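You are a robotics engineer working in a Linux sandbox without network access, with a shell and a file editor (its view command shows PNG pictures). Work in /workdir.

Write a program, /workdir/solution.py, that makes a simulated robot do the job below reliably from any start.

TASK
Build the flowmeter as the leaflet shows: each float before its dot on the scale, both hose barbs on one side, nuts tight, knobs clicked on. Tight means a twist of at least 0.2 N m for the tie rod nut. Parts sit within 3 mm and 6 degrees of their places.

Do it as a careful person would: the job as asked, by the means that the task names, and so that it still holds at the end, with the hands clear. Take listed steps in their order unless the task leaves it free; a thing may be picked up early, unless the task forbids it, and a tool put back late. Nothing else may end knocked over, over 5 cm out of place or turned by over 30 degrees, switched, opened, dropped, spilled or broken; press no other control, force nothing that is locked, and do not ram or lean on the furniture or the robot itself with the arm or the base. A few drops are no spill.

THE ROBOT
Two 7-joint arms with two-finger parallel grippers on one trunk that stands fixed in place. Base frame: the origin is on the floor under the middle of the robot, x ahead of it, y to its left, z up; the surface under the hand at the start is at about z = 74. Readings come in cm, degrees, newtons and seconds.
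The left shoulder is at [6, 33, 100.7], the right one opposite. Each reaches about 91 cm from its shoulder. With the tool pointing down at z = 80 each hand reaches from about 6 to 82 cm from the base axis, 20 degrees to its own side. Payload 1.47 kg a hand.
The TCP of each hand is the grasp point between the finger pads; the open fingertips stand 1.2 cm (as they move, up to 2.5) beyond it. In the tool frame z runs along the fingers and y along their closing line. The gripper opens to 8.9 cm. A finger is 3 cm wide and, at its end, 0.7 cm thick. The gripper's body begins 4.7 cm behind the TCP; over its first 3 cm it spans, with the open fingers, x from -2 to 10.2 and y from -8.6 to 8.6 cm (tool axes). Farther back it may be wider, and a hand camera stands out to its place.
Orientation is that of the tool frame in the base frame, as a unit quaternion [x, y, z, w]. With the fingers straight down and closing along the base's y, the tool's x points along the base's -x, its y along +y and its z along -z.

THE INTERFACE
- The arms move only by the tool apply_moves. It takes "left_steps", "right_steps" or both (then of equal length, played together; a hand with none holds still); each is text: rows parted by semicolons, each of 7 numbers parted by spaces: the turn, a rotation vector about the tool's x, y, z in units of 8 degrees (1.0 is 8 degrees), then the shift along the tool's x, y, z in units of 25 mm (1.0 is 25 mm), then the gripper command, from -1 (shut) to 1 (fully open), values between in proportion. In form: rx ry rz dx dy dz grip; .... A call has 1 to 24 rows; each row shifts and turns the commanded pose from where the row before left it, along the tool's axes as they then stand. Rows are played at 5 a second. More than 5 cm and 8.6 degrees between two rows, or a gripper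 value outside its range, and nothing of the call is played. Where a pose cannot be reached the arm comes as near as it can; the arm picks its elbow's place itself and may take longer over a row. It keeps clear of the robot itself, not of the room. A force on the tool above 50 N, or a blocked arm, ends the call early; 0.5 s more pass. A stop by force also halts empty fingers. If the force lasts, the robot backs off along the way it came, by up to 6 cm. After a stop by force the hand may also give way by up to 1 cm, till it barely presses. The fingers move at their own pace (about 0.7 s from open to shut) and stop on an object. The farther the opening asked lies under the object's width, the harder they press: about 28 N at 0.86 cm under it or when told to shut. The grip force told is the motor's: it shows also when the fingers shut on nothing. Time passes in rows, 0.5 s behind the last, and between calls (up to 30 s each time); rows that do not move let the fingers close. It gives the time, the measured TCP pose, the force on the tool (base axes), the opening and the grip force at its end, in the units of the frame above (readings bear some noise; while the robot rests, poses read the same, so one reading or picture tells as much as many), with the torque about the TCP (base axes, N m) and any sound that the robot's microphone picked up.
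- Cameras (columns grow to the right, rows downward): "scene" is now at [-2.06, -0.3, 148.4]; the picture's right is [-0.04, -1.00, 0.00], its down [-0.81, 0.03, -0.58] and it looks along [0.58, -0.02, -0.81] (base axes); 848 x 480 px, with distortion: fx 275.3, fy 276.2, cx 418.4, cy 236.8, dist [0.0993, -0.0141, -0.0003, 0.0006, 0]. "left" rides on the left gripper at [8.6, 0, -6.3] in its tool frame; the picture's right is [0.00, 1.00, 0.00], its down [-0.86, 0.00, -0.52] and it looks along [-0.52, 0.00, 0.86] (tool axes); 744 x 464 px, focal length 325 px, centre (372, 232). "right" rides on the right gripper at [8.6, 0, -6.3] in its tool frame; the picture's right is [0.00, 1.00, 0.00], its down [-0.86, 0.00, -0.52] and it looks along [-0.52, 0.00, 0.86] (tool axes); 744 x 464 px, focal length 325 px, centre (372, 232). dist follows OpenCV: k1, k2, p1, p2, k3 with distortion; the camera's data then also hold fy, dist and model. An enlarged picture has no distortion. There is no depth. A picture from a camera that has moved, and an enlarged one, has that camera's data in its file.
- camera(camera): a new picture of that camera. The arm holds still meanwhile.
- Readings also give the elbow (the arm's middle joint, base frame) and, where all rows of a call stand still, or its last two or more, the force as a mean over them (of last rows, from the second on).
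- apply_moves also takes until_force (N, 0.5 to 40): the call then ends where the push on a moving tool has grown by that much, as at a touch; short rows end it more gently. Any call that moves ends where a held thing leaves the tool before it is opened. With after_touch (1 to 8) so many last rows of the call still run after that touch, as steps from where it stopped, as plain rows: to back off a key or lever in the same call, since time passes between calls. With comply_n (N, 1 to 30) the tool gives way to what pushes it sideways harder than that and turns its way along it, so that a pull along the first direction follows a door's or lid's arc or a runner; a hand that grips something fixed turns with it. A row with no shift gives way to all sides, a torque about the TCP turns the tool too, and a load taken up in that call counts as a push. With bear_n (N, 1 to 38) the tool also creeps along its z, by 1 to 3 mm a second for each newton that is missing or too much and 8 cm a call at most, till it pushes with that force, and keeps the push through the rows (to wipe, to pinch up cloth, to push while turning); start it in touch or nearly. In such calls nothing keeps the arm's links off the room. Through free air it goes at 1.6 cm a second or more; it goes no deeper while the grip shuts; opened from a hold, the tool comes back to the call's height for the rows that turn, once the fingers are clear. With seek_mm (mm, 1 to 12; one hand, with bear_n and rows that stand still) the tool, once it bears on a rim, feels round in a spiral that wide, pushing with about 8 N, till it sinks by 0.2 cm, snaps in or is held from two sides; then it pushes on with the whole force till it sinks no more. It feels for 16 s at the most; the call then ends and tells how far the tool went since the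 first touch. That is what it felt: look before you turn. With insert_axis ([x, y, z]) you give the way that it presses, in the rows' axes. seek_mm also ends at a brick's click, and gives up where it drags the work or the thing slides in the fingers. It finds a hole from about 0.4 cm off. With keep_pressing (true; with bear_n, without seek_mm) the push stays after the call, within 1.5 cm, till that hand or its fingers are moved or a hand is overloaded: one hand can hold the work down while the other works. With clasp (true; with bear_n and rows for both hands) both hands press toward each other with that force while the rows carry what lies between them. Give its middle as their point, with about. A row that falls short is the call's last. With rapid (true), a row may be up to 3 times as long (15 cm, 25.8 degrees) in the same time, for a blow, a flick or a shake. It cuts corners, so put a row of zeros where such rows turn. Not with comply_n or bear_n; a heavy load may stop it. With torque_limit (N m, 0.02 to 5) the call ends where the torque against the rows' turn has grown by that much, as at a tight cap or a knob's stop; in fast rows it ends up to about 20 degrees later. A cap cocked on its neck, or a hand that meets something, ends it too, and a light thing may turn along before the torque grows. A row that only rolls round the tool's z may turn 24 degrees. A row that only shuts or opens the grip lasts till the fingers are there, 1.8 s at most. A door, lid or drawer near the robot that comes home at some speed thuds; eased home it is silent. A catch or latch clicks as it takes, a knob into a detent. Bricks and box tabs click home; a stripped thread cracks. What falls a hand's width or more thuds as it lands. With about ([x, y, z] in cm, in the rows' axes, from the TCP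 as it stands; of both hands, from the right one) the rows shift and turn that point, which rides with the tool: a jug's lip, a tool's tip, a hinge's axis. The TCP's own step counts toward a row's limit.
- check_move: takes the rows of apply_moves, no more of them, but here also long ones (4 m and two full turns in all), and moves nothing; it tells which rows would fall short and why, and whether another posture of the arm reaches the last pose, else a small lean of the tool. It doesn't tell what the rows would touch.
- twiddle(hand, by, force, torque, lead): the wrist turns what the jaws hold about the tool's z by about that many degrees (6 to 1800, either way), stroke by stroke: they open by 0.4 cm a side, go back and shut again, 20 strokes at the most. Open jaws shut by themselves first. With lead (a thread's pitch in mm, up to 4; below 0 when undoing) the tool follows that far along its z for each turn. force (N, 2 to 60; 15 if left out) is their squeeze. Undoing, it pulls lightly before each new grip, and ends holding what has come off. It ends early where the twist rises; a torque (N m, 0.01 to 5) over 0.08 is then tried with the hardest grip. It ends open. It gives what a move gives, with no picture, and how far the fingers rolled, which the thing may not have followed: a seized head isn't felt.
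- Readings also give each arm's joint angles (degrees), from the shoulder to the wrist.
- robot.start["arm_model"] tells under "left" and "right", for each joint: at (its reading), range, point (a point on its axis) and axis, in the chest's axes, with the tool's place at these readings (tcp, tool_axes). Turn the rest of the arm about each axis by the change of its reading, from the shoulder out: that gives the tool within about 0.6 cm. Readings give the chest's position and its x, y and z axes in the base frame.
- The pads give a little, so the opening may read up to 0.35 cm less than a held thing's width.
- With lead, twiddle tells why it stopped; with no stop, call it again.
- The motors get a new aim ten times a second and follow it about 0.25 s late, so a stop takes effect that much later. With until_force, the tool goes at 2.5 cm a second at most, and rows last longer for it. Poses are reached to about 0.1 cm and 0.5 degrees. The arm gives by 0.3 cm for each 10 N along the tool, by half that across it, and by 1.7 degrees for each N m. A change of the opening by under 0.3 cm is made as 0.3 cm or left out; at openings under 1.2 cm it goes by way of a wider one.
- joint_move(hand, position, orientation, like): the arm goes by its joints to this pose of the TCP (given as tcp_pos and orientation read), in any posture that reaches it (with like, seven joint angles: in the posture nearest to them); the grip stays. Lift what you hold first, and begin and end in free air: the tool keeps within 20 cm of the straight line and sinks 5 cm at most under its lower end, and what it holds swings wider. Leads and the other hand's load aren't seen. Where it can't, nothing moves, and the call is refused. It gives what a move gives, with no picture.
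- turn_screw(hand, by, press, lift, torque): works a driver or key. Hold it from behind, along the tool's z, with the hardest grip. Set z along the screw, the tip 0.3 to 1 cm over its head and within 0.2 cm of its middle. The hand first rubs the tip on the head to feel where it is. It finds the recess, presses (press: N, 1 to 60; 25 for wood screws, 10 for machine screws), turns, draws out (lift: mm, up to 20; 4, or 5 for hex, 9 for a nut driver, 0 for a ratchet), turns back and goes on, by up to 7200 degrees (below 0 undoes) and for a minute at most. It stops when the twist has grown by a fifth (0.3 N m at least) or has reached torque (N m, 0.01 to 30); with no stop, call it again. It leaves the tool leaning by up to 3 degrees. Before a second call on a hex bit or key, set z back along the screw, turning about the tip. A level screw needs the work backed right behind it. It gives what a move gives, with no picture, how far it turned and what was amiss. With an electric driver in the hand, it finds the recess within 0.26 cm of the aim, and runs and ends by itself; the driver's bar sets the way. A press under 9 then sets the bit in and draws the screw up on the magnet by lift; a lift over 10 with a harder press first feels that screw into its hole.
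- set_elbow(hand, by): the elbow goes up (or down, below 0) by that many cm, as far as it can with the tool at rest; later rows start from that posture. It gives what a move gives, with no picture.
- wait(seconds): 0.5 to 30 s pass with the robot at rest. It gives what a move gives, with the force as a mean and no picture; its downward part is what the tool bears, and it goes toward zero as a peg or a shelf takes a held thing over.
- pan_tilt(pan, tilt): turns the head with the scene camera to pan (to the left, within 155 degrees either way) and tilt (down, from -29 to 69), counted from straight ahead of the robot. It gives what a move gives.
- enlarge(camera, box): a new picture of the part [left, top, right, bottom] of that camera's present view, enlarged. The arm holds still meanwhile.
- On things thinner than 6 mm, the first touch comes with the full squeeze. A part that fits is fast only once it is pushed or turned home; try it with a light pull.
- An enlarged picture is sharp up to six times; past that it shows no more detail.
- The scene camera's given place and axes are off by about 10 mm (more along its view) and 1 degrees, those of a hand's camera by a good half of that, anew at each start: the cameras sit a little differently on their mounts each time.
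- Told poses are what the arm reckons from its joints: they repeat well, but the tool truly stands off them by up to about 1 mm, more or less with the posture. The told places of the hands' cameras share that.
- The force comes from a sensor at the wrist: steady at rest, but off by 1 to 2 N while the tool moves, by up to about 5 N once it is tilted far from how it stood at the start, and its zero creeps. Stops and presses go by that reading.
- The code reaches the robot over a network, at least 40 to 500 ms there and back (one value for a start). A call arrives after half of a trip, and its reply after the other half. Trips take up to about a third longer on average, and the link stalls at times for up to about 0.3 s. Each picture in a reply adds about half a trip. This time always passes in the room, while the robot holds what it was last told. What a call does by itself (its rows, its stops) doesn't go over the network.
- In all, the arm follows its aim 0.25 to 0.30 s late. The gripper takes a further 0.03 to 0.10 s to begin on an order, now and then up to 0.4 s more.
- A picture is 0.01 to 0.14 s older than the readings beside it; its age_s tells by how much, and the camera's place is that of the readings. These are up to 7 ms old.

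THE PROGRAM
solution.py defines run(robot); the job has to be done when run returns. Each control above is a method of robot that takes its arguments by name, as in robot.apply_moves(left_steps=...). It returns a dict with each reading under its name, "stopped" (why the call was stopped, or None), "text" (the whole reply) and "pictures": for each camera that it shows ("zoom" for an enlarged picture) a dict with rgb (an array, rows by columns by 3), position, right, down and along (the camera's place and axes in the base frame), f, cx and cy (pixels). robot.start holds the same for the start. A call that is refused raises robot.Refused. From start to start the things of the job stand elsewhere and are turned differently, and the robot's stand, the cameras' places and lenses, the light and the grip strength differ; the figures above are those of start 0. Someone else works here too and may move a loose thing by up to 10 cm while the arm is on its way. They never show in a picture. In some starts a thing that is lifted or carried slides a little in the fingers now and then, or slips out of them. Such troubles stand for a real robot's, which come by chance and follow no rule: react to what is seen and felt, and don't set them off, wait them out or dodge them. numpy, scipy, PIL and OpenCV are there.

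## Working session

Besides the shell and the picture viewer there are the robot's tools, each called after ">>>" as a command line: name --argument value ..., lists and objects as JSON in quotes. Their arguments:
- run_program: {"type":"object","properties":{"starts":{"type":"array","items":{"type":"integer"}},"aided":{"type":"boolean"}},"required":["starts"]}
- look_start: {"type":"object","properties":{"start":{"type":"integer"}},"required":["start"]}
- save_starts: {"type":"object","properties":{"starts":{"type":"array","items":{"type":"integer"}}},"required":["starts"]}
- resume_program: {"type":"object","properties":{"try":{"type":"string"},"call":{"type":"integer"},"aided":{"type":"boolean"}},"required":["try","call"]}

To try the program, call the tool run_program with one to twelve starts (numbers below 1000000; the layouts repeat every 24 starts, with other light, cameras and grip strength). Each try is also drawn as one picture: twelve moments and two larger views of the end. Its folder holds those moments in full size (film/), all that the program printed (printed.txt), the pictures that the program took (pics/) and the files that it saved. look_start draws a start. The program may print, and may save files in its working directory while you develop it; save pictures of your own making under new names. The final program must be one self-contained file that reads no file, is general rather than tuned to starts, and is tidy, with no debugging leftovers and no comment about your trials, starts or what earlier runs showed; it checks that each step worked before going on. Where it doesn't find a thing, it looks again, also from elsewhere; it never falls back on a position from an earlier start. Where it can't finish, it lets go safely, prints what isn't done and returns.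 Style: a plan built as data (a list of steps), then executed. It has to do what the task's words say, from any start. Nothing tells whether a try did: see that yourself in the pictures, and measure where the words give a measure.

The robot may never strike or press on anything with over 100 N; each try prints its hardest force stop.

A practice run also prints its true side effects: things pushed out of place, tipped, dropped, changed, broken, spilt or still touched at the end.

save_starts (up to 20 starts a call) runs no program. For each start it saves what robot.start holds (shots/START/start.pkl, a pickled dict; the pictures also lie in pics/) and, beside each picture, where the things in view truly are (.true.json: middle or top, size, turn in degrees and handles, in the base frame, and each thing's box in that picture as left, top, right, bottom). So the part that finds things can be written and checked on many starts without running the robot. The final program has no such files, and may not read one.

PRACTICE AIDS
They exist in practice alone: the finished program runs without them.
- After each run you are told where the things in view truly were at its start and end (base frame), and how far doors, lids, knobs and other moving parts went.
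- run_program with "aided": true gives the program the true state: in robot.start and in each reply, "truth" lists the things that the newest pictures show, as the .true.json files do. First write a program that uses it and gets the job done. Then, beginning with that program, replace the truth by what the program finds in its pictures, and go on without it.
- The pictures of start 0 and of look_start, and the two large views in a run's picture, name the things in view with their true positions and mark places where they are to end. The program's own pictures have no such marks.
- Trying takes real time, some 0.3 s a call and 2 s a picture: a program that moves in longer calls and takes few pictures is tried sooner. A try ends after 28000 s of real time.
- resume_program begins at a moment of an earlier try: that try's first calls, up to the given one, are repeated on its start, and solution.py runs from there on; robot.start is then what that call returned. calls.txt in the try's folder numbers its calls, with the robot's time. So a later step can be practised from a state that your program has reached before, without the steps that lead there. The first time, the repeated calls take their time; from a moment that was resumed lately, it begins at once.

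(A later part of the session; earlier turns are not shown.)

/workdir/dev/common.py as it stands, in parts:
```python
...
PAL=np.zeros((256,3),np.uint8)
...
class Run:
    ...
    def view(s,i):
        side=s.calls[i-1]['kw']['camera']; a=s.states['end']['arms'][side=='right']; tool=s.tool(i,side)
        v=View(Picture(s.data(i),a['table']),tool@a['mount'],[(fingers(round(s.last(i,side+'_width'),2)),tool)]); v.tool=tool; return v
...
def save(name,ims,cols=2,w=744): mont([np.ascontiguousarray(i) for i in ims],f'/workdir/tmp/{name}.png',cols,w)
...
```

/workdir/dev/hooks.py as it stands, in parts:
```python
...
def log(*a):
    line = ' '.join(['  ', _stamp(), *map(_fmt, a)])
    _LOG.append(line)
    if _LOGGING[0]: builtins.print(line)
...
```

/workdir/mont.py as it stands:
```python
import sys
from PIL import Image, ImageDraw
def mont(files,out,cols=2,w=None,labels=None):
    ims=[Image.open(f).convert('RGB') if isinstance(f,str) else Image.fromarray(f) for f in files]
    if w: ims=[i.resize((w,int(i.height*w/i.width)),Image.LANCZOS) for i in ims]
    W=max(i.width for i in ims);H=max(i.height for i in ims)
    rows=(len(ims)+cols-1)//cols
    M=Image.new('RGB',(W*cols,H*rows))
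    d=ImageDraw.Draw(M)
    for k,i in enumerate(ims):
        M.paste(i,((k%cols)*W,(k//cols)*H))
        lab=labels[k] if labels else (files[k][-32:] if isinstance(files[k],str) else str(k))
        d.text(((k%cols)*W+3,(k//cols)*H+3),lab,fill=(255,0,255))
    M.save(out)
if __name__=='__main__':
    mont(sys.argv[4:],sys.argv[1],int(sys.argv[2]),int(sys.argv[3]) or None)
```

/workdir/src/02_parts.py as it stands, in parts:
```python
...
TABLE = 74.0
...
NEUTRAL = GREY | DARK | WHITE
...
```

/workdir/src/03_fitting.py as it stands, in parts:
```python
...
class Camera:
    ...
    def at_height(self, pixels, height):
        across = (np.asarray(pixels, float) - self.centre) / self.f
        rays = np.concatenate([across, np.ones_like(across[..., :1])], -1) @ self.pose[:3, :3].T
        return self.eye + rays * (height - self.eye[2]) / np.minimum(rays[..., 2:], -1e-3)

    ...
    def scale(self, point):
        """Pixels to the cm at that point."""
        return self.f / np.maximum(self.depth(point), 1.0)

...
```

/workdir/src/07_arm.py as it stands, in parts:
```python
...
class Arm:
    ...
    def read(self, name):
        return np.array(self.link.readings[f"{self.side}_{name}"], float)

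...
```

>>> run_program --starts '[1,3,5,6]' --aided true

```text
start 1: the program ran to its end; ended at 590 s after 277 calls; force stops 0; side effects: none; picture: runs/016_start1/film.png
truly, at the start (base frame, cm): flowmeter base middle [52.0, -4.1, 82.2], turned 120.0 degrees; seal cup middle [29.8, -0.3, 75.1], turned 110.0 degrees; flow tube middle [47.7, 30.5, 80.7], turned -88.0 degrees; blue float middle [30.7, 5.2, 75.1], turned 44.0 degrees; float stop middle [54.3, 38.5, 74.9], turned -81.0 degrees; seal cup middle [33.5, -19.3, 75.1], turned -90.0 degrees; flow tube middle [48.0, 24.0, 80.7], turned -88.0 degrees; red float middle [63.6, 11.3, 75.1], turned 13.0 degrees; float stop middle [63.7, 34.7, 74.9], turned -66.0 degrees; seal cup middle [43.8, -49.6, 75.1], turned -35.0 degrees; flow tube middle [48.2, 17.5, 80.7], turned -88.0 degrees; gold float middle [41.2, 12.0, 75.1], turned 167.0 degrees; float stop middle [31.0, -6.8, 74.9], turned -148.0 degrees; scale plate middle [52.0, -26.7, 79.9], turned -78.0 degrees; tube guard middle [46.5, -27.9, 79.9], turned -78.0 degrees; valve block middle [37.4, -2.5, 75.9], turned 83.0 degrees
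truly, at the end (base frame, cm): flowmeter base middle [52.0, -4.1, 82.2], turned 120.0 degrees; seal cup middle [54.5, -7.8, 78.3], turned -92.0 degrees; flow tube middle [66.2, 14.1, 75.0], turned 0.0 degrees; blue float middle [37.4, -6.3, 74.6], turned -104.0 degrees; float stop middle [53.9, 6.8, 75.0], turned -145.0 degrees; seal cup middle [36.6, -8.1, 75.1], turned -91.0 degrees; flow tube middle [52.9, 16.6, 75.0], turned 10.0 degrees; red float middle [68.0, 10.0, 74.6], turned 19.0 degrees; float stop middle [62.0, 14.9, 74.9], turned -111.0 degrees; seal cup middle [50.5, -1.4, 78.2], turned -22.0 degrees; gold float middle [54.4, 10.7, 74.6], turned 114.0 degrees; float stop middle [52.3, -4.8, 77.1], turned 14.0 degrees; scale plate middle [45.7, -15.7, 74.2], turned 38.0 degrees; tube guard middle [62.9, 2.8, 74.2], turned 123.0 degrees; valve block middle [41.6, -1.1, 75.6], turned 88.0 degrees; tie rod nut middle [37.5, -4.5, 75.1], turned 152.0 degrees
[41.2, 12.0, 75.1], 0), ([31.0, -6.8, 74.9], 0)]
[116 248s] float 2 the red float is not where it was
[122 262s] DROP gold float share 0.47 at [54.18  8.25  2.64] in base [10.18 -8.13  2.64]
[124 267s] float 3 the held thing left the tool
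[127 273s] SEEN 127 [([41.9, -6.5, 74.6], 90), ([54.3, 38.5, 74.9], 0), ([68.0, 10.0, 74.6], 90), ([63.7, 34.7, 74.9], 0), ([54.4, 10.7, 74.6], 90), ([31.0, -6.8, 74.9], 0)]
[137 291s] DROP float stop share 0.84 at [53.4  -7.39 13.55] in base [-2.99  0.33 13.55]
[139 298s] float stop 1 the held thing left the tool
[142 303s] SEEN 142 [([54.3, 38.5, 74.9], 0), ([63.7, 34.7, 74.9], 0), ([52.3, -4.8, 77.1], 180)]
[148 317s] DROP float stop share 0.66 at [54.73  6.04 11.66] in base [ 7.98 -7.51 11.66]
[150 323s] float stop 2 the held thing left the tool
[153 329s] SEEN 153 [([53.9, 6.8, 75.0], 60), ([63.7, 34.7, 74.9], 0), ([52.3, -4.8, 77.1], 180)]
[159 343s] DROP float stop share 0.43 at [56.48 11.01  1.51] in base [ 11.43 -11.51   1.51]
[161 348s] float stop 3 the held thing left the tool
[164 354s] SEEN 164 [([53.9, 6.8, 75.0], 60), ([62.0, 14.9, 74.9], 180), ([52.3, -4.8, 77.1], 180)]
[175 380s] DROP tube guard share 0.95 at [54.54 -3.28  5.8 ] in base [-0.  -2.7  5.8]
[177 387s] tube guard the held thing left the tool
[181 394s] SEEN 181 [([62.9, 2.8, 74.2], 90)]
[188 410s] DROP scale plate share 0.55 at [ 44.93 -16.42   1.51] in base [-6.6  12.18  1.51]
[190 416s] scale plate the held thing left the tool
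[193 422s] SEEN 193 [([43.9, -14.0, 75.5], 76)]
[200 434s] DROP valve block share 0.40 at [43.74 -7.01  7.91] in base [2.15 8.52 7.91]
[202 437s] valve block the held thing left the tool
[205 442s] SEEN 205 [([42.1, -5.3, 78.1], 2)]
[212 455s] DROP nut share 0.74 at [ 58.95 -15.33  16.63] in base [-12.64  -0.52  16.63]
[214 460s] nut 1 the held thing left the tool
[217 466s] SEEN 217 []
[229 492s] DROP nut share 0.58 at [40.1  -0.    5.35] in base [10.04  8.19  5.35]
[231 498s] nut 2 the held thing left the tool
[234 504s] SEEN 234 []
[246 527s] DROP knob share 0.62 at [ 42.59 -12.96   5.12] in base [-2.44 12.48  5.12]
[248 534s] knob 1 the held thing left the tool
[251 540s] SEEN 251 []
[257 551s] DROP knob share 0.57 at [ 44.88 -11.86   1.59] in base [-2.62  9.95  1.59]
[259 556s] knob 2 the held thing left the tool
[262 562s] SEEN 262 []
[270 576s] DROP knob share 0.34 at [ 41.05 -37.22   1.53] in base [-22.71  25.9    1.53]
[272 580s] knob 3 the held thing left the tool
[275 586s] SEEN 275 []
[277 590s] END cpu 52

start 3: the program ran to its end; ended at 633 s after 260 calls; force stops 0; side effects: none; picture: runs/016_start3/film.png
truly, at the start (base frame, cm): flowmeter base middle [53.6, 1.3, 82.2], turned -90.0 degrees; seal cup middle [25.0, 11.7, 75.1], turned -153.0 degrees; flow tube middle [49.9, 38.9, 80.7], turned -81.0 degrees; blue float middle [36.0, 12.1, 75.1], turned 35.0 degrees; float stop middle [40.8, 3.0, 74.9], turned 118.0 degrees; seal cup middle [73.9, -17.9, 75.1], turned -105.0 degrees; flow tube middle [50.9, 32.4, 80.7], turned -81.0 degrees; red float middle [25.3, 17.9, 75.1], turned -150.0 degrees; float stop middle [44.7, 7.6, 74.9], turned -24.0 degrees; seal cup middle [40.4, -36.7, 75.1], turned -82.0 degrees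; flow tube middle [51.9, 26.0, 80.7], turned -81.0 degrees; gold float middle [31.0, 10.4, 75.1], turned -89.0 degrees; float stop middle [30.8, 14.5, 74.9], turned -33.0 degrees; scale plate middle [55.8, -21.2, 79.9], turned -84.0 degrees; tube guard middle [50.2, -21.8, 79.9], turned -84.0 degrees; valve block middle [35.3, -5.1, 75.9], turned -178.0 degrees
truly, at the end (base frame, cm): flowmeter base middle [54.2, 1.2, 82.2], turned -94.0 degrees; seal cup middle [44.4, 18.6, 75.3], turned 132.0 degrees; flow tube middle [53.9, 2.2, 78.6], turned -54.0 degrees; blue float middle [36.0, 20.6, 74.6], turned 67.0 degrees; float stop middle [47.4, 2.9, 75.0], turned 78.0 degrees; seal cup middle [83.2, -19.0, 75.3], turned -175.0 degrees; flow tube middle [45.6, -0.3, 75.0], turned 18.0 degrees; red float middle [48.1, 0.3, 74.6], turned 29.0 degrees; float stop middle [44.1, 5.7, 75.0], turned -25.0 degrees; seal cup middle [47.1, -7.5, 75.1], turned -71.0 degrees; flow tube middle [44.0, 21.3, 75.0], turned -81.0 degrees; gold float middle [46.7, 5.1, 74.6], turned 78.0 degrees; float stop middle [54.3, 5.3, 77.1], turned 57.0 degrees; scale plate middle [64.4, -18.6, 74.2], turned -85.0 degrees; tube guard middle [39.5, -3.6, 74.7], turned -78.0 degrees; valve block middle [40.2, 16.7, 75.6], turned 159.0 degrees
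.3, 17.9, 75.1], 0), ([44.0, 5.8, 74.9], 0), ([31.0, 10.4, 75.1], 0), ([30.8, 14.5, 74.9], 0)]
[118 299s] DROP red float share 0.89 at [51.88  1.64 11.73] in base [ 0.14 -1.78 11.73]
[120 306s] float 2 the held thing left the tool
[123 313s] SEEN 123 [([41.0, 12.1, 74.6], 90), ([40.8, 2.9, 74.9], 0), ([47.7, 1.4, 74.6], 90), ([44.0, 5.8, 74.9], 0), ([31.0, 10.4, 75.1], 0), ([30.8, 14.5, 74.9], 0)]
[133 333s] DROP gold float share 0.78 at [50.95 -0.18  8.49] in base [ 1.95 -2.72  8.49]
[135 340s] float 3 the held thing left the tool
[138 346s] SEEN 138 [([41.0, 12.1, 74.6], 90), ([40.8, 2.9, 74.9], 0), ([47.7, 0.7, 74.6], 90), ([44.0, 5.8, 74.9], 0), ([46.7, 4.0, 75.0], 122), ([30.8, 14.5, 74.9], 0)]
[145 363s] DROP float stop share 0.92 at [53.64  5.59 15.3 ] in base [-3.8 -0.  15.3]
[147 370s] float stop 1 the held thing left the tool
[150 376s] SEEN 150 [([40.8, 2.9, 74.9], 0), ([44.0, 5.8, 74.9], 0), ([53.6, 5.5, 77.1], 180)]
[157 392s] DROP float stop share 0.56 at [49.3   1.28  8.66] in base [ 0.48 -4.36  8.66]
[159 396s] float stop 2 the held thing left the tool
[162 402s] SEEN 162 [([47.5, 5.3, 75.0], 90), ([44.0, 5.8, 74.9], 0), ([53.6, 5.5, 77.1], 180)]
[166 414s] float stop 3 the float stop is not where it was
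[173 431s] DROP tube guard share 0.35 at [ 45.53 -13.32   3.68] in base [15.06 -8.21  3.68]
[175 436s] tube guard the held thing left the tool
[178 441s] SEEN 178 [([45.1, -16.0, 79.3], 0)]
[185 457s] DROP scale plate share 0.29 at [ 59.32 -17.     1.58] in base [18.82  5.56  1.58]
[187 460s] scale plate the held thing left the tool
[190 466s] SEEN 190 [([64.4, -18.6, 74.2], 90)]
[196 480s] DROP valve block share 0.28 at [41.   -2.96  5.08] in base [  4.67 -12.69   5.08]
[198 485s] valve block the held thing left the tool
[201 491s] SEEN 201 [([38.4, -3.6, 76.9], 7)]
[213 520s] DROP nut share 0.53 at [39.92 16.58  2.63] in base [-14.87 -13.65   2.63]
[215 527s] nut 1 the held thing left the tool
[218 533s] SEEN 218 []
[225 548s] DROP nut share 0.15 at [ 39.62 -12.51   1.52] in base [ 14.21 -14.12   1.52]
[227 552s] nut 2 the held thing left the tool
[230 559s] SEEN 230 []
[237 573s] DROP knob share 0.55 at [46.44  1.75  3.78] in base [-0.   -7.21  3.78]
[239 578s] knob 1 the held thing left the tool
[242 585s] SEEN 242 []
[244 589s] knob 2 the knob is not where it was
[254 614s] DROP knob share 0.62 at [44.63 -3.01  2.76] in base [ 4.75 -9.06  2.76]
[256 621s] knob 3 the held thing left the tool
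[259 627s] SEEN 259 []
[260 633s] END cpu 54

start 5: the program ran to its end; ended at 622 s after 284 calls; force stops 0; side effects: none; picture: runs/016_start5/film.png
truly, at the start (base frame, cm): flowmeter base middle [48.6, 13.4, 82.2], turned -97.0 degrees; seal cup middle [29.3, -11.0, 75.1], turned -51.0 degrees; flow tube middle [52.7, 51.1, 80.7], turned -87.0 degrees; blue float middle [27.9, 26.7, 75.1], turned 4.0 degrees; float stop middle [64.4, 25.4, 74.9], turned -117.0 degrees; seal cup middle [61.7, -9.6, 75.1], turned -83.0 degrees; flow tube middle [53.0, 44.6, 80.7], turned -87.0 degrees; red float middle [38.3, 22.0, 75.1], turned -111.0 degrees; float stop middle [38.3, 27.2, 74.9], turned 45.0 degrees; seal cup middle [62.5, 3.3, 75.1], turned 151.0 degrees; flow tube middle [53.3, 38.1, 80.7], turned -87.0 degrees; gold float middle [33.4, 44.1, 75.1], turned -159.0 degrees; float stop middle [63.3, 12.8, 74.9], turned -37.0 degrees; scale plate middle [52.3, -11.0, 79.9], turned -113.0 degrees; tube guard middle [47.2, -8.8, 79.9], turned -113.0 degrees; valve block middle [31.2, 13.2, 75.9], turned -92.0 degrees
truly, at the end (base frame, cm): flowmeter base middle [49.5, 16.0, 82.2], turned -99.0 degrees; seal cup middle [34.6, 11.2, 75.1], turned -37.0 degrees; flow tube middle [61.5, 26.5, 75.0], turned 111.0 degrees; blue float middle [36.7, 19.3, 74.6], turned -168.0 degrees; seal cup middle [49.1, 12.6, 78.2], turned 83.0 degrees; flow tube middle [54.3, 28.6, 75.8], turned 44.0 degrees; red float middle [35.4, 13.2, 74.6], turned -96.0 degrees; float stop middle [36.0, 21.4, 74.9], turned -5.0 degrees; seal cup middle [49.9, 20.4, 78.3], turned -122.0 degrees; flow tube middle [53.0, 9.5, 76.2], turned -9.0 degrees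; gold float middle [33.4, 44.1, 75.1], turned -159.0 degrees; float stop middle [67.5, 11.6, 74.9], turned -155.0 degrees; scale plate middle [42.6, 2.0, 75.7], turned -103.0 degrees; tube guard middle [44.3, 15.6, 77.1], turned -98.0 degrees; valve block middle [38.5, 13.4, 75.6], turned -98.0 degrees; tie rod nut middle [41.8, -6.3, 74.7], turned -124.0 degrees
268s] SEEN 119 [([41.0, 16.3, 74.6], 90), ([64.4, 25.4, 74.9], 0), ([38.3, 22.0, 75.1], 0), ([38.3, 27.2, 74.9], 0), ([33.4, 44.1, 75.1], 0), ([63.3, 11.9, 74.9], 0)]
[125 280s] DROP red float share 0.49 at [41.06 12.13  6.57] in base [ 2.69 -7.07  6.57]
[127 284s] float 2 the held thing left the tool
[130 290s] SEEN 130 [([41.0, 16.3, 74.6], 90), ([64.4, 25.4, 74.9], 0), ([37.9, 12.3, 74.6], 90), ([38.3, 27.2, 74.9], 0), ([33.4, 44.1, 75.1], 0), ([63.3, 11.9, 74.9], 0)]
[137 308s] float 3 what seemed a gold float is a nut
[146 326s] DROP float stop share 0.14 at [59.88 20.27  1.5 ] in base [-7.73 10.6   1.5 ]
[148 330s] float stop 1 the held thing left the tool
[151 336s] SEEN 151 [([60.2, 26.9, 74.9], 180), ([38.3, 27.2, 74.9], 0), ([63.3, 11.9, 74.9], 0)]
[164 361s] DROP float stop share 0.13 at [61.29 13.39  2.81] in base [-1.08 12.85  2.81]
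[166 364s] float stop 2 the held thing left the tool
[169 371s] SEEN 169 [([60.2, 26.9, 74.9], 180), ([38.3, 27.2, 74.9], 0), ([67.5, 11.6, 74.9], 180)]
[176 384s] DROP float stop share 0.38 at [39.2  13.12  2.81] in base [ 1.94 -9.04  2.81]
[178 389s] float stop 3 the held thing left the tool
[181 395s] SEEN 181 [([60.2, 26.9, 74.9], 180), ([38.2, 20.8, 74.9], 180), ([67.5, 11.6, 74.9], 180)]
[189 410s] DROP tube guard share 0.98 at [45.73 14.26  5.8 ] in base [-0.  -2.7  5.8]
[191 417s] tube guard the held thing left the tool
[194 422s] SEEN 194 [([44.0, 14.2, 78.1], 64)]
[200 436s] DROP scale plate share 0.19 at [44.22 -5.26  1.64] in base [19.55 -1.77  1.64]
[202 439s] scale plate the held thing left the tool
[205 445s] SEEN 205 [([41.5, -0.6, 74.9], 90)]
[213 459s] DROP valve block share 0.58 at [40.43 13.89 10.31] in base [ 1.02 -7.91 10.31]
[215 464s] valve block the held thing left the tool
[218 469s] SEEN 218 [([39.8, 13.0, 76.2], 73)]
[225 482s] DROP nut share 0.38 at [58.54 25.75  1.51] in base [-13.     8.58   1.51]
[227 487s] nut 1 the held thing left the tool
[230 493s] SEEN 230 []
[241 517s] DROP nut share 0.57 at [42.58 -4.03  2.24] in base [18.54 -3.55  2.24]
[243 527s] nut 2 the held thing left the tool
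[246 533s] SEEN 246 []
[258 561s] DROP knob share 0.14 at [ 38.74 -13.6    1.52] in base [28.51 -6.17  1.52]
[260 565s] knob 1 the held thing left the tool
[263 571s] SEEN 263 []
[275 597s] DROP knob share 0.39 at [38.27 -3.94  4.25] in base [18.98 -7.84  4.25]
[277 603s] knob 2 the held thing left the tool
[280 609s] SEEN 280 []
[282 613s] knob 3 the knob is not where it was
[284 622s] END cpu 42

start 6: the program ran to its end; ended at 561 s after 257 calls; force stops 0; side effects: none; picture: runs/016_start6/film.png
truly, at the start (base frame, cm): flowmeter base middle [50.9, -9.1, 82.2], turned 113.0 degrees; seal cup middle [28.5, -36.6, 75.1], turned 168.0 degrees; flow tube middle [45.3, 22.5, 80.7], turned -90.0 degrees; blue float middle [24.1, 24.3, 75.1], turned -139.0 degrees; float stop middle [30.6, -0.3, 74.9], turned -135.0 degrees; seal cup middle [47.6, -40.5, 75.1], turned -94.0 degrees; flow tube middle [45.3, 16.0, 80.7], turned -90.0 degrees; red float middle [23.1, 7.2, 75.1], turned 45.0 degrees; float stop middle [59.3, 7.6, 74.9], turned 92.0 degrees; seal cup middle [54.3, -41.9, 75.1], turned -13.0 degrees; flow tube middle [45.3, 9.5, 80.7], turned -90.0 degrees; gold float middle [56.9, 16.0, 75.1], turned 88.0 degrees; float stop middle [61.0, 31.2, 74.9], turned -32.0 degrees; scale plate middle [54.6, -29.8, 79.9], turned -82.0 degrees; tube guard middle [49.0, -30.5, 79.9], turned -82.0 degrees; valve block middle [26.9, -18.5, 75.9], turned -83.0 degrees
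truly, at the end (base frame, cm): flowmeter base middle [50.9, -9.1, 82.2], turned 113.0 degrees; seal cup middle [34.6, -26.3, 75.3], turned -143.0 degrees; flow tube middle [44.5, -5.4, 78.0], turned -135.0 degrees; blue float middle [24.1, 24.3, 75.1], turned -139.0 degrees; float stop middle [41.4, -17.4, 75.0], turned -113.0 degrees; seal cup middle [41.4, -20.6, 75.3], turned -19.0 degrees; flow tube middle [37.3, -10.7, 75.0], turned 33.0 degrees; red float middle [36.6, -3.2, 74.6], turned 47.0 degrees; float stop middle [63.5, 3.1, 74.9], turned -144.0 degrees; seal cup middle [52.8, -13.3, 78.3], turned 84.0 degrees; flow tube middle [44.9, 7.7, 80.7], turned -85.0 degrees; gold float middle [61.4, -6.9, 74.6], turned 45.0 degrees; float stop middle [63.0, -0.9, 74.9], turned -130.0 degrees; scale plate middle [41.8, -42.7, 74.2], turned -64.0 degrees; tube guard middle [44.9, -10.3, 77.6], turned 124.0 degrees; valve block middle [32.2, -13.1, 77.1], turned -153.0 degrees
[([43.8, -9.8, 77.1], 65), ([37.6, -10.6, 75.0], 90), ([44.9, 7.7, 80.7], 0), ([49.0, -30.5, 79.9], 0)]
[112 258s] float 1 the right hand did not arrive: it fell short
[121 272s] DROP red float share 0.32 at [35.91 -6.32  1.51] in base [ 8.8  12.55  1.51]
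[123 276s] float 2 the held thing left the tool
[126 282s] SEEN 126 [([24.1, 24.3, 75.1], 0), ([30.6, -0.3, 74.9], 0), ([36.6, -3.2, 74.6], 90), ([59.3, 7.6, 74.9], 0), ([56.9, 16.0, 75.1], 0), ([61.0, 31.2, 74.9], 0)]
[137 307s] DROP gold float share 0.68 at [53.89 -2.01  6.44] in base [ 5.77 -5.69  6.44]
[139 312s] float 3 the held thing left the tool
[142 318s] SEEN 142 [([24.1, 24.3, 75.1], 0), ([30.6, -0.3, 74.9], 0), ([36.6, -3.2, 74.6], 90), ([59.3, 7.6, 74.9], 0), ([61.4, -6.9, 74.6], 90), ([61.0, 31.2, 74.9], 0)]
[155 347s] DROP float stop share 0.88 at [ 51.49 -13.18  13.55] in base [-3.58  0.87 13.55]
[157 354s] float stop 1 the held thing left the tool
[160 359s] SEEN 160 [([41.1, -19.0, 75.0], 60), ([59.3, 7.6, 74.9], 0), ([61.0, 31.2, 74.9], 0)]
[170 382s] DROP float stop share 0.83 at [51.71 -7.05 10.08] in base [ 1.98 -1.72 10.08]
[172 388s] float stop 2 the held thing left the tool
[175 394s] SEEN 175 [([41.1, -19.0, 75.0], 60), ([59.3, 7.6, 74.9], 0), ([52.2, -5.4, 78.5], 0)]
[182 408s] DROP float stop share 0.95 at [49.42 -6.04 15.3 ] in base [ 3.8  0.  15.3]
[184 414s] float stop 3 the held thing left the tool
[187 420s] SEEN 187 [([41.1, -19.0, 75.0], 60), ([63.5, 3.1, 74.9], 180), ([63.0, -0.9, 74.9], 180)]
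[196 442s] DROP tube guard share 0.73 at [ 48.68 -11.26  11.99] in base [-0.72  2.71 11.99]
[198 448s] tube guard the held thing left the tool
[201 454s] SEEN 201 [([43.8, -10.3, 77.5], 66)]
[207 468s] DROP scale plate share 0.32 at [ 45.72 -37.49   1.52] in base [-23.73  15.65   1.52]
[209 473s] scale plate the held thing left the tool
[212 478s] SEEN 212 [([41.9, -41.8, 74.2], 90)]
[218 492s] DROP valve block share 0.47 at [ 36.14 -10.99   5.19] in base [ 4.41 14.16  5.19]
[220 497s] valve block the held thing left the tool
[223 502s] SEEN 223 [([32.4, -13.0, 77.1], 8)]
[231 515s] nut 1 the fingers met something on their way down to the nut
[236 520s] nut 2 the fingers met something on their way down to the nut
[245 534s] DROP knob share 0.60 at [ 45.96 -20.05   6.43] in base [-7.76  8.64  6.43]
[247 540s] knob 1 the held thing left the tool
[250 546s] SEEN 250 []
[253 550s] knob 2 the knob is not where it was
[255 555s] knob 3 the knob is not where it was
[257 561s] END cpu 74
```

```bash
cd /workdir; for d in runs/016*; do echo == $d; grep -E "DROP|SEEN" $d/log.txt | head -14 | cut -c1-200; done; grep -h route runs/016*/log.txt | awk '{print $4}' | sort | uniq -c | sort -rn | head -5; python - <<'E'
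exec(open('/workdir/dev/common.py').read())
for n in (1,3,5,6):
    R=Run('016_start%d'%n); L=open(R.dir+'/log.txt').read()
    cs=[int(c) for c in re.findall(r'SEEN (\d+)',L)]
    save('d%d'%n,[R.view(c).picture.rgb for c in cs[:12]],3,660)
E
```

```text
== runs/016_start1
!! [25 56s] DROP seal cup share 0.78 at [54.09 -7.92 15.52] in base [-3.8  -0.   15.52]
!! [30 71s] SEEN 30 [([52.2, -8.8, 78.7], 0), ([33.5, -19.3, 75.1], 0), ([43.8, -49.6, 75.1], 0)]
!! [39 87s] DROP seal cup share 0.59 at [43.66 -8.29  7.65] in base [1.08 9.22 7.65]
!! [44 98s] SEEN 44 [([52.2, -8.8, 78.7], 0), ([42.9, -9.2, 75.1], 0), ([43.8, -49.6, 75.1], 0)]
!! [53 122s] DROP seal cup share 0.89 at [50.3  -1.34 11.51] in base [ 3.8   0.   11.51]
!! [58 135s] SEEN 58 [([52.2, -8.8, 78.7], 0), ([42.9, -9.2, 75.1], 0), ([50.5, -1.4, 78.1], 22)]
!! [66 150s] DROP flow tube share 0.47 at [41.64  0.16  4.71] in base [9.41 6.77 4.71]
!! [72 162s] SEEN 72 [([47.7, 30.5, 80.7], 0), ([48.0, 24.0, 80.7], 0), ([42.4, 2.0, 79.3], 12), ([46.5, -27.9, 79.9], 0)]
!! [84 187s] DROP flow tube share 0.21 at [54.84 19.31  1.51] in base [ 19.44 -14.21   1.51]
!! [89 196s] SEEN 89 [([47.7, 30.5, 80.7], 0), ([54.0, 17.1, 75.0], 90), ([42.4, 2.0, 79.3], 12), ([46.5, -27.9, 79.9], 0)]
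!! [96 208s] DROP flow tube share 0.42 at [54.98 16.65  1.51] in base [ 17.06 -13.01   1.51]
!! [101 218s] SEEN 101 [([66.3, 14.0, 75.0], 90), ([53.5, 16.9, 75.0], 90), ([42.4, 2.0, 79.3], 12), ([46.5, -27.9, 79.9], 0)]
!! [109 233s] DROP blue float share 0.41 at [42.28 -6.29  1.53] in base [3.5  9.42 1.53]
!! [114 243s] SEEN 114 [([41.9, -6.5, 74.6], 90), ([54.3, 38.5, 74.9], 0), ([68.0, 10.0, 74.6], 90), ([63.7, 34.7, 74.9], 0), ([41.2, 12.0, 75.1], 0), ([31.0, -6.8, 74.9], 0)]
== runs/016_start3
!! [23 66s] DROP seal cup share 0.44 at [41.91  4.73  4.09] in base [ -3.01 -11.73   4.09]
!! [28 79s] SEEN 28 [([42.2, 5.9, 75.3], 90), ([73.9, -17.9, 75.1], 0), ([40.4, -36.7, 75.1], 0)]
!! [35 96s] DROP seal cup share 0.72 at [47.52 -5.65  9.49] in base [ 7.41 -6.18  9.49]
!! [40 109s] SEEN 40 [([42.2, 5.9, 75.3], 90), ([73.9, -17.9, 75.1], 0), ([47.1, -7.6, 75.1], 0)]
!! [46 126s] DROP seal cup share 0.12 at [ 68.1  -18.98   1.8 ] in base [20.85 14.33  1.8 ]
!! [51 138s] SEEN 51 [([42.2, 5.9, 75.3], 90), ([71.3, -19.9, 75.3], 90), ([47.1, -7.6, 75.1], 0)]
!! [60 163s] DROP flow tube share 0.74 at [49.88  7.22  6.86] in base [-5.46 -3.75  6.86]
!! [65 175s] SEEN 65 [([49.9, 38.9, 80.7], 0), ([50.9, 32.4, 80.7], 0), ([41.6, 10.8, 75.0], 90), ([50.2, -21.8, 79.9], 0)]
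!! [75 196s] DROP flow tube share 0.92 at [52.54  1.66  5.17] in base [ 0.12 -1.12  5.17]
!! [80 210s] SEEN 80 [([49.2, 1.3, 80.5], 0), ([50.9, 32.4, 80.7], 0), ([41.8, 8.2, 75.0], 90), ([50.2, -21.8, 79.9], 0)]
!! [88 228s] DROP flow tube share 0.77 at [44.69  1.92  1.5 ] in base [-0.18 -8.97  1.5 ]
!! [93 241s] SEEN 93 [([49.2, 1.3, 80.5], 0), ([46.1, -0.3, 75.0], 90), ([41.8, 8.3, 75.0], 90), ([50.2, -21.8, 79.9], 0)]
!! [99 255s] DROP blue float share 0.28 at [41.95  7.91  2.55] in base [ -6.19 -11.67   2.55]
!! [104 265s] SEEN 104 [([41.0, 12.1, 74.6], 90), ([40.8, 2.9, 74.9], 0), ([25.3, 17.9, 75.1], 0), ([44.0, 5.8, 74.9], 0), ([31.0, 10.4, 75.1], 0), ([30.8, 14.5, 74.9], 0)]
== runs/016_start5
!! [14 34s] DROP seal cup share 0.73 at [48.88 17.69 15.5 ] in base [-3.8 -0.  15.5]
!! [20 48s] SEEN 20 [([29.3, -11.0, 75.1], 0), ([61.7, -9.6, 75.1], 0), ([50.5, 16.9, 78.7], 0)]
!! [28 63s] DROP seal cup share 0.76 at [42.74 10.74  7.58] in base [ 3.86 -5.23  7.58]
!! [34 77s] SEEN 34 [([41.2, 10.3, 75.1], 0), ([61.7, -9.6, 75.1], 0), ([50.5, 16.9, 78.7], 0)]
!! [49 114s] DROP seal cup share 0.99 at [47.93 10.15  5.8 ] in base [3.8 0.  5.8]
!! [54 128s] SEEN 54 [([41.2, 10.3, 75.1], 0), ([48.3, 9.9, 78.1], 22), ([50.5, 16.9, 78.7], 0)]
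!! [66 155s] DROP flow tube share 0.92 at [49.88 17.79  5.21] in base [-4.02  0.98  5.21]
!! [72 170s] SEEN 72 [([59.8, 17.3, 75.0], 90), ([53.0, 44.6, 80.7], 0), ([53.3, 38.1, 80.7], 0), ([47.2, -8.8, 79.9], 0)]
!! [81 185s] DROP flow tube share 0.74 at [54.34 13.56  3.53] in base [-0.38  5.94  3.53]
!! [87 198s] SEEN 87 [([59.5, 13.8, 75.0], 90), ([53.0, 44.6, 80.7], 0), ([56.7, 15.6, 79.3], 0), ([47.2, -8.8, 79.9], 0)]
!! [96 214s] DROP flow tube share 0.60 at [58.5  19.07  1.5 ] in base [-6.37  9.38  1.5 ]
!! [101 227s] SEEN 101 [([59.5, 14.1, 75.0], 90), ([59.3, 23.1, 79.3], 0), ([53.1, 12.5, 76.2], 90), ([47.2, -8.8, 79.9], 0)]
!! [113 255s] DROP blue float share 0.78 at [46.71 16.29 10.1 ] in base [-2.14 -1.98 10.1 ]
!! [119 268s] SEEN 119 [([41.0, 16.3, 74.6], 90), ([64.4, 25.4, 74.9], 0), ([38.3, 22.0, 75.1], 0), ([38.3, 27.2, 74.9], 0), ([33.4, 44.1, 75.1], 0), ([63.3, 11.9, 74.9], 0)]
== runs/016_start6
!! [34 85s] DROP seal cup share 0.94 at [ 52.38 -13.04   9.79] in base [-3.8   0.    9.79]
!! [39 98s] SEEN 39 [([28.5, -36.6, 75.1], 0), ([47.6, -40.5, 75.1], 0), ([52.7, -13.3, 78.2], 29)]
!! [45 113s] DROP seal cup share 0.52 at [ 41.52 -20.16   3.83] in base [-6.14 12.77  3.83]
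!! [50 124s] SEEN 50 [([28.5, -36.6, 75.1], 0), ([40.6, -23.3, 75.1], 0), ([52.7, -13.3, 78.2], 29)]
!! [57 137s] DROP seal cup share 0.23 at [ 32.99 -21.     1.64] in base [-3.58 20.96  1.64]
!! [62 147s] SEEN 62 [([34.6, -26.3, 75.3], 90), ([40.6, -23.3, 75.1], 0), ([52.7, -13.3, 78.2], 29)]
!! [70 162s] DROP flow tube share 0.15 at [44.    5.51  3.25] in base [16.55  0.5   3.25]
!! [75 170s] SEEN 75 [([45.3, 22.5, 80.7], 0), ([45.3, 16.0, 80.7], 0), ([44.9, 7.7, 80.7], 0), ([49.0, -30.5, 79.9], 0)]
!! [83 183s] DROP flow tube share 0.51 at [40.21 -4.18  1.51] in base [9.1  7.76 1.51]
!! [88 193s] SEEN 88 [([45.3, 22.5, 80.7], 0), ([41.2, -5.7, 75.0], 90), ([44.9, 7.7, 80.7], 0), ([49.0, -30.5, 79.9], 0)]
!! [98 215s] DROP flow tube share 0.83 at [43.68 -7.95  3.62] in base [4.27 6.03 3.62]
!! [103 228s] SEEN 103 [([43.8, -9.8, 77.1], 65), ([37.6, -10.6, 75.0], 90), ([44.9, 7.7, 80.7], 0), ([49.0, -30.5, 79.9], 0)]
!! [121 272s] DROP red float share 0.32 at [35.91 -6.32  1.51] in base [ 8.8  12.55  1.51]
!! [126 282s] SEEN 126 [([24.1, 24.3, 75.1], 0), ([30.6, -0.3, 74.9], 0), ([36.6, -3.2, 74.6], 90), ([59.3, 7.6, 74.9], 0), ([56.9, 16.0, 75.1], 0), ([61.0, 31.2, 74.9], 0)]
     70 99
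```

View /workdir/tmp/d1.png

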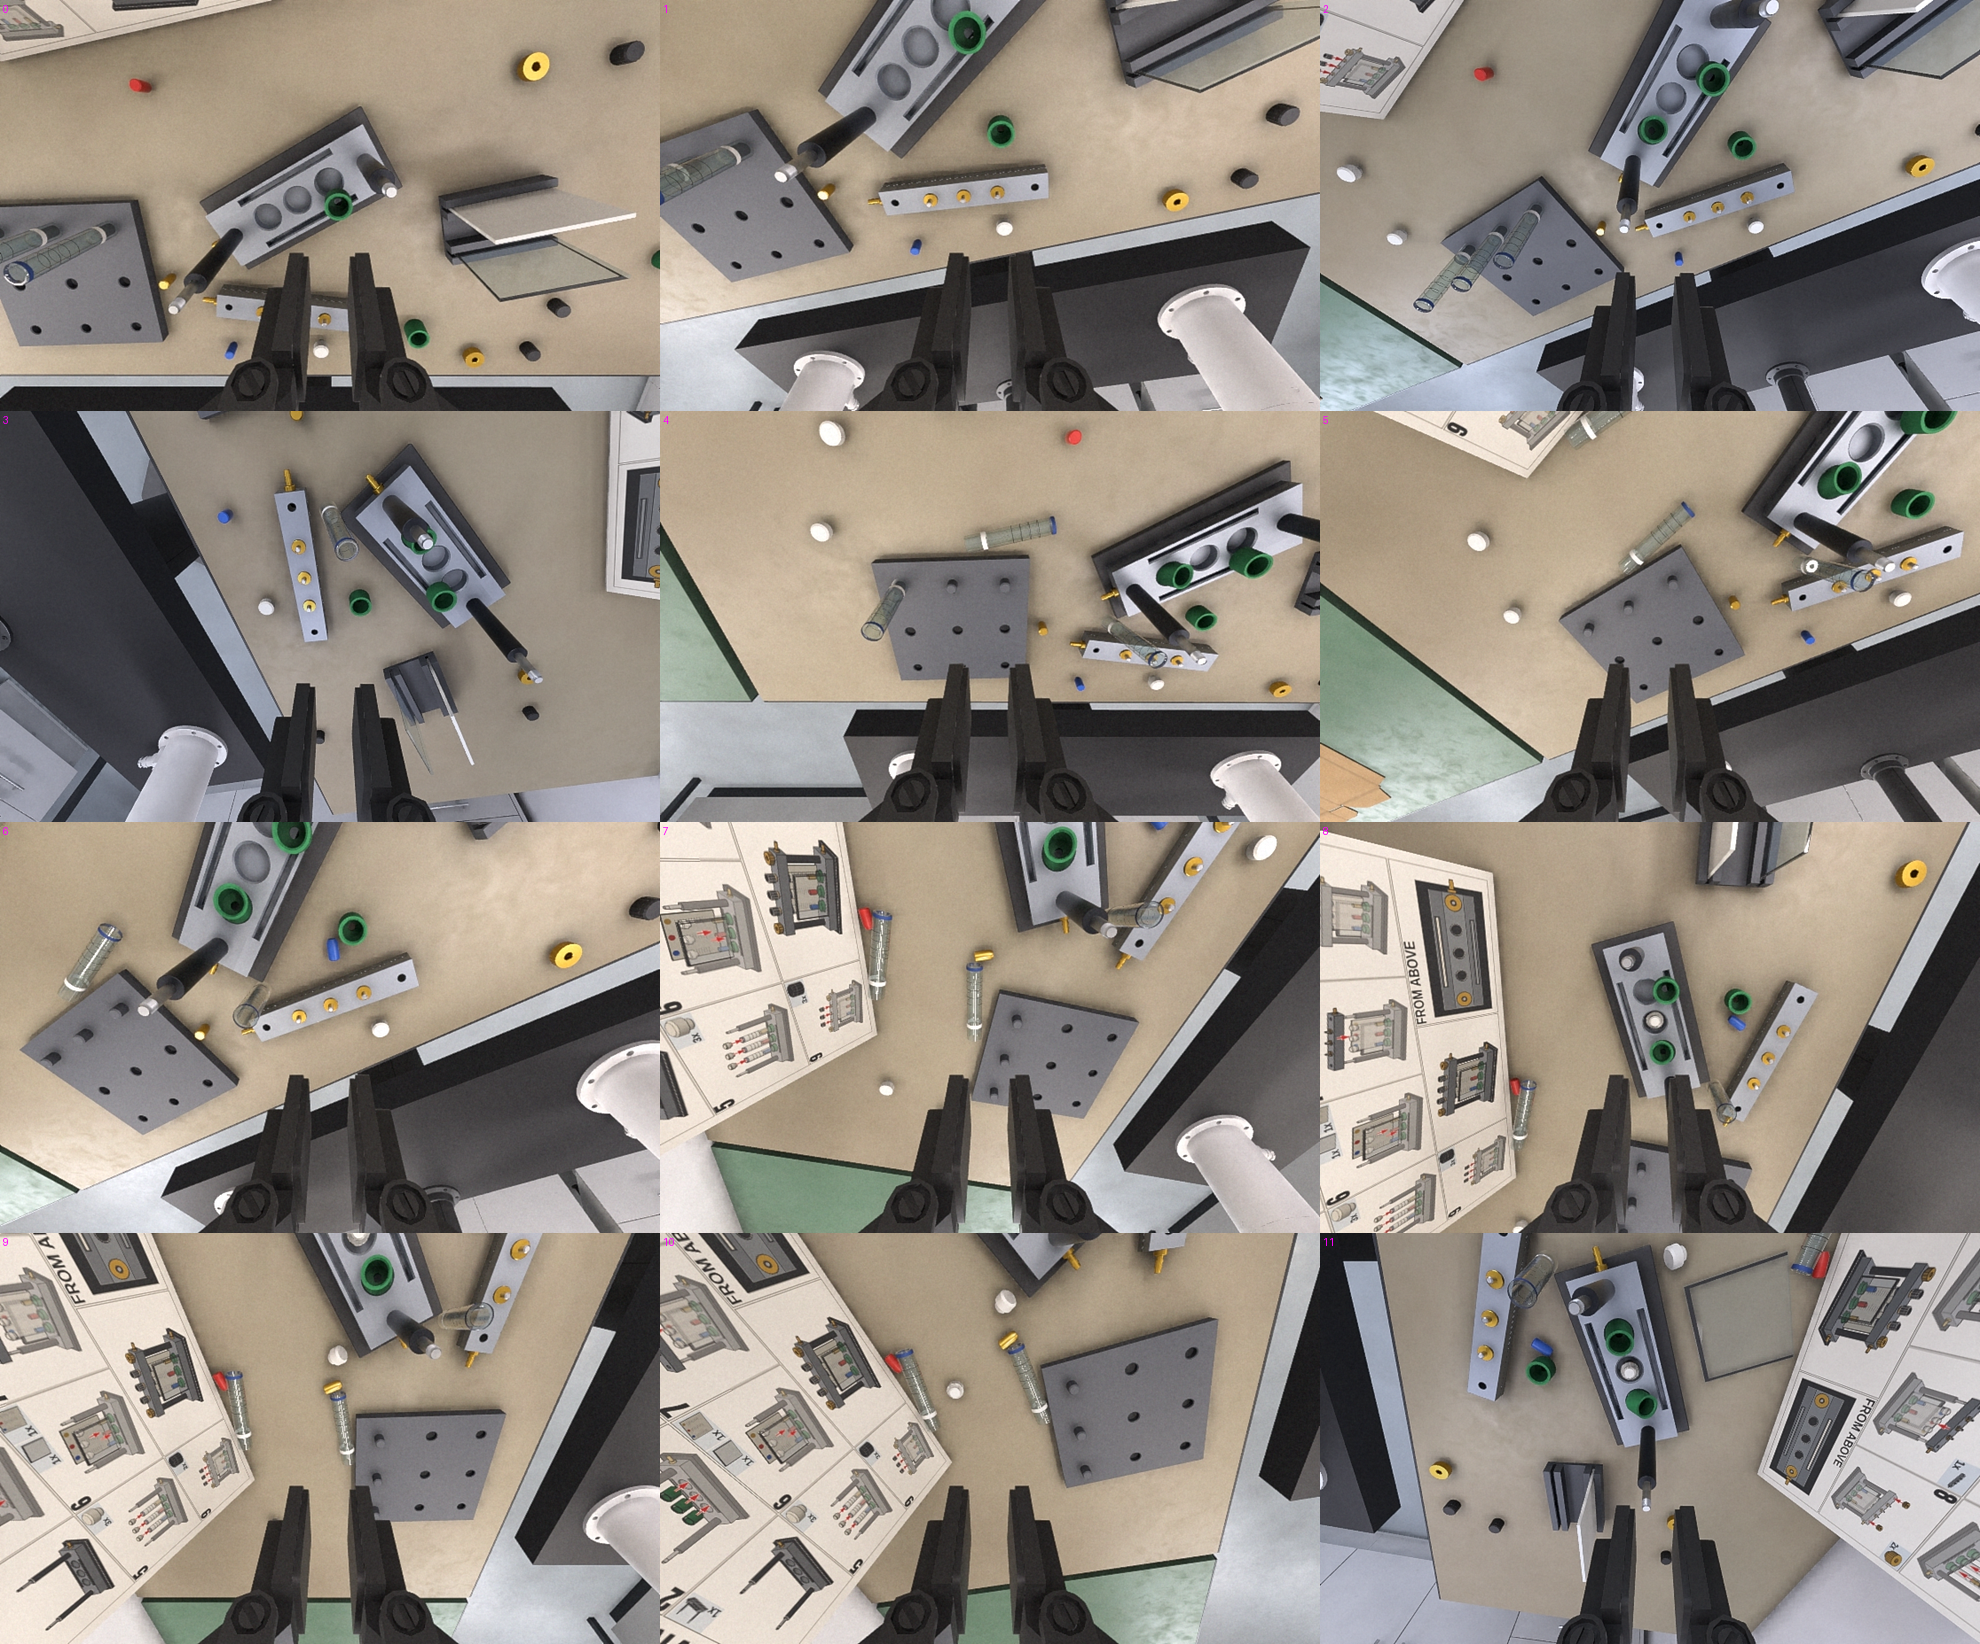

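```bash
cd /workdir && cat > dev/t5.py <<'E'
exec(open('/workdir/dev/common.py').read())
def seen(n):
    R=Run('016_start%d'%n); L=open(R.dir+'/log.txt').read()
    return R,[(k,int(c)) for k,c in re.findall(r'DROP (.*?) share.*?SEEN (\d+)',L,re.S)]
ims=[]
for n,kind,ks in ((1,'float stop',(0,)),(6,'float stop',(1,)),(3,'float stop',(1,)),(1,'knob',(0,)),(3,'knob',(0,)),(6,'knob',(0,))):
    R,S=seen(n); S=[c for k,c in S if k==kind]
    for k in ks:
        v=R.view(S[k]); p=v.picture; sc=v.scale(v.at_height(v.size/2,TABLE)); sz=int(3.2*sc)
        hat=cv2.morphologyEx(p.tint[...,2].copy(),cv2.MORPH_TOPHAT if kind!='knob' else cv2.MORPH_BLACKHAT,np.ones((sz,sz)))
        h=np.clip(hat*(400 if kind!='knob' else 200),0,255).astype(np.uint8)*((p.colours&NEUTRAL)>0)
        ims+=[p.rgb,PAL[p.colours],np.dstack([h]*3)]
save('a',ims,3,600)
E
python dev/t5.py
```

```text
(no output)
```

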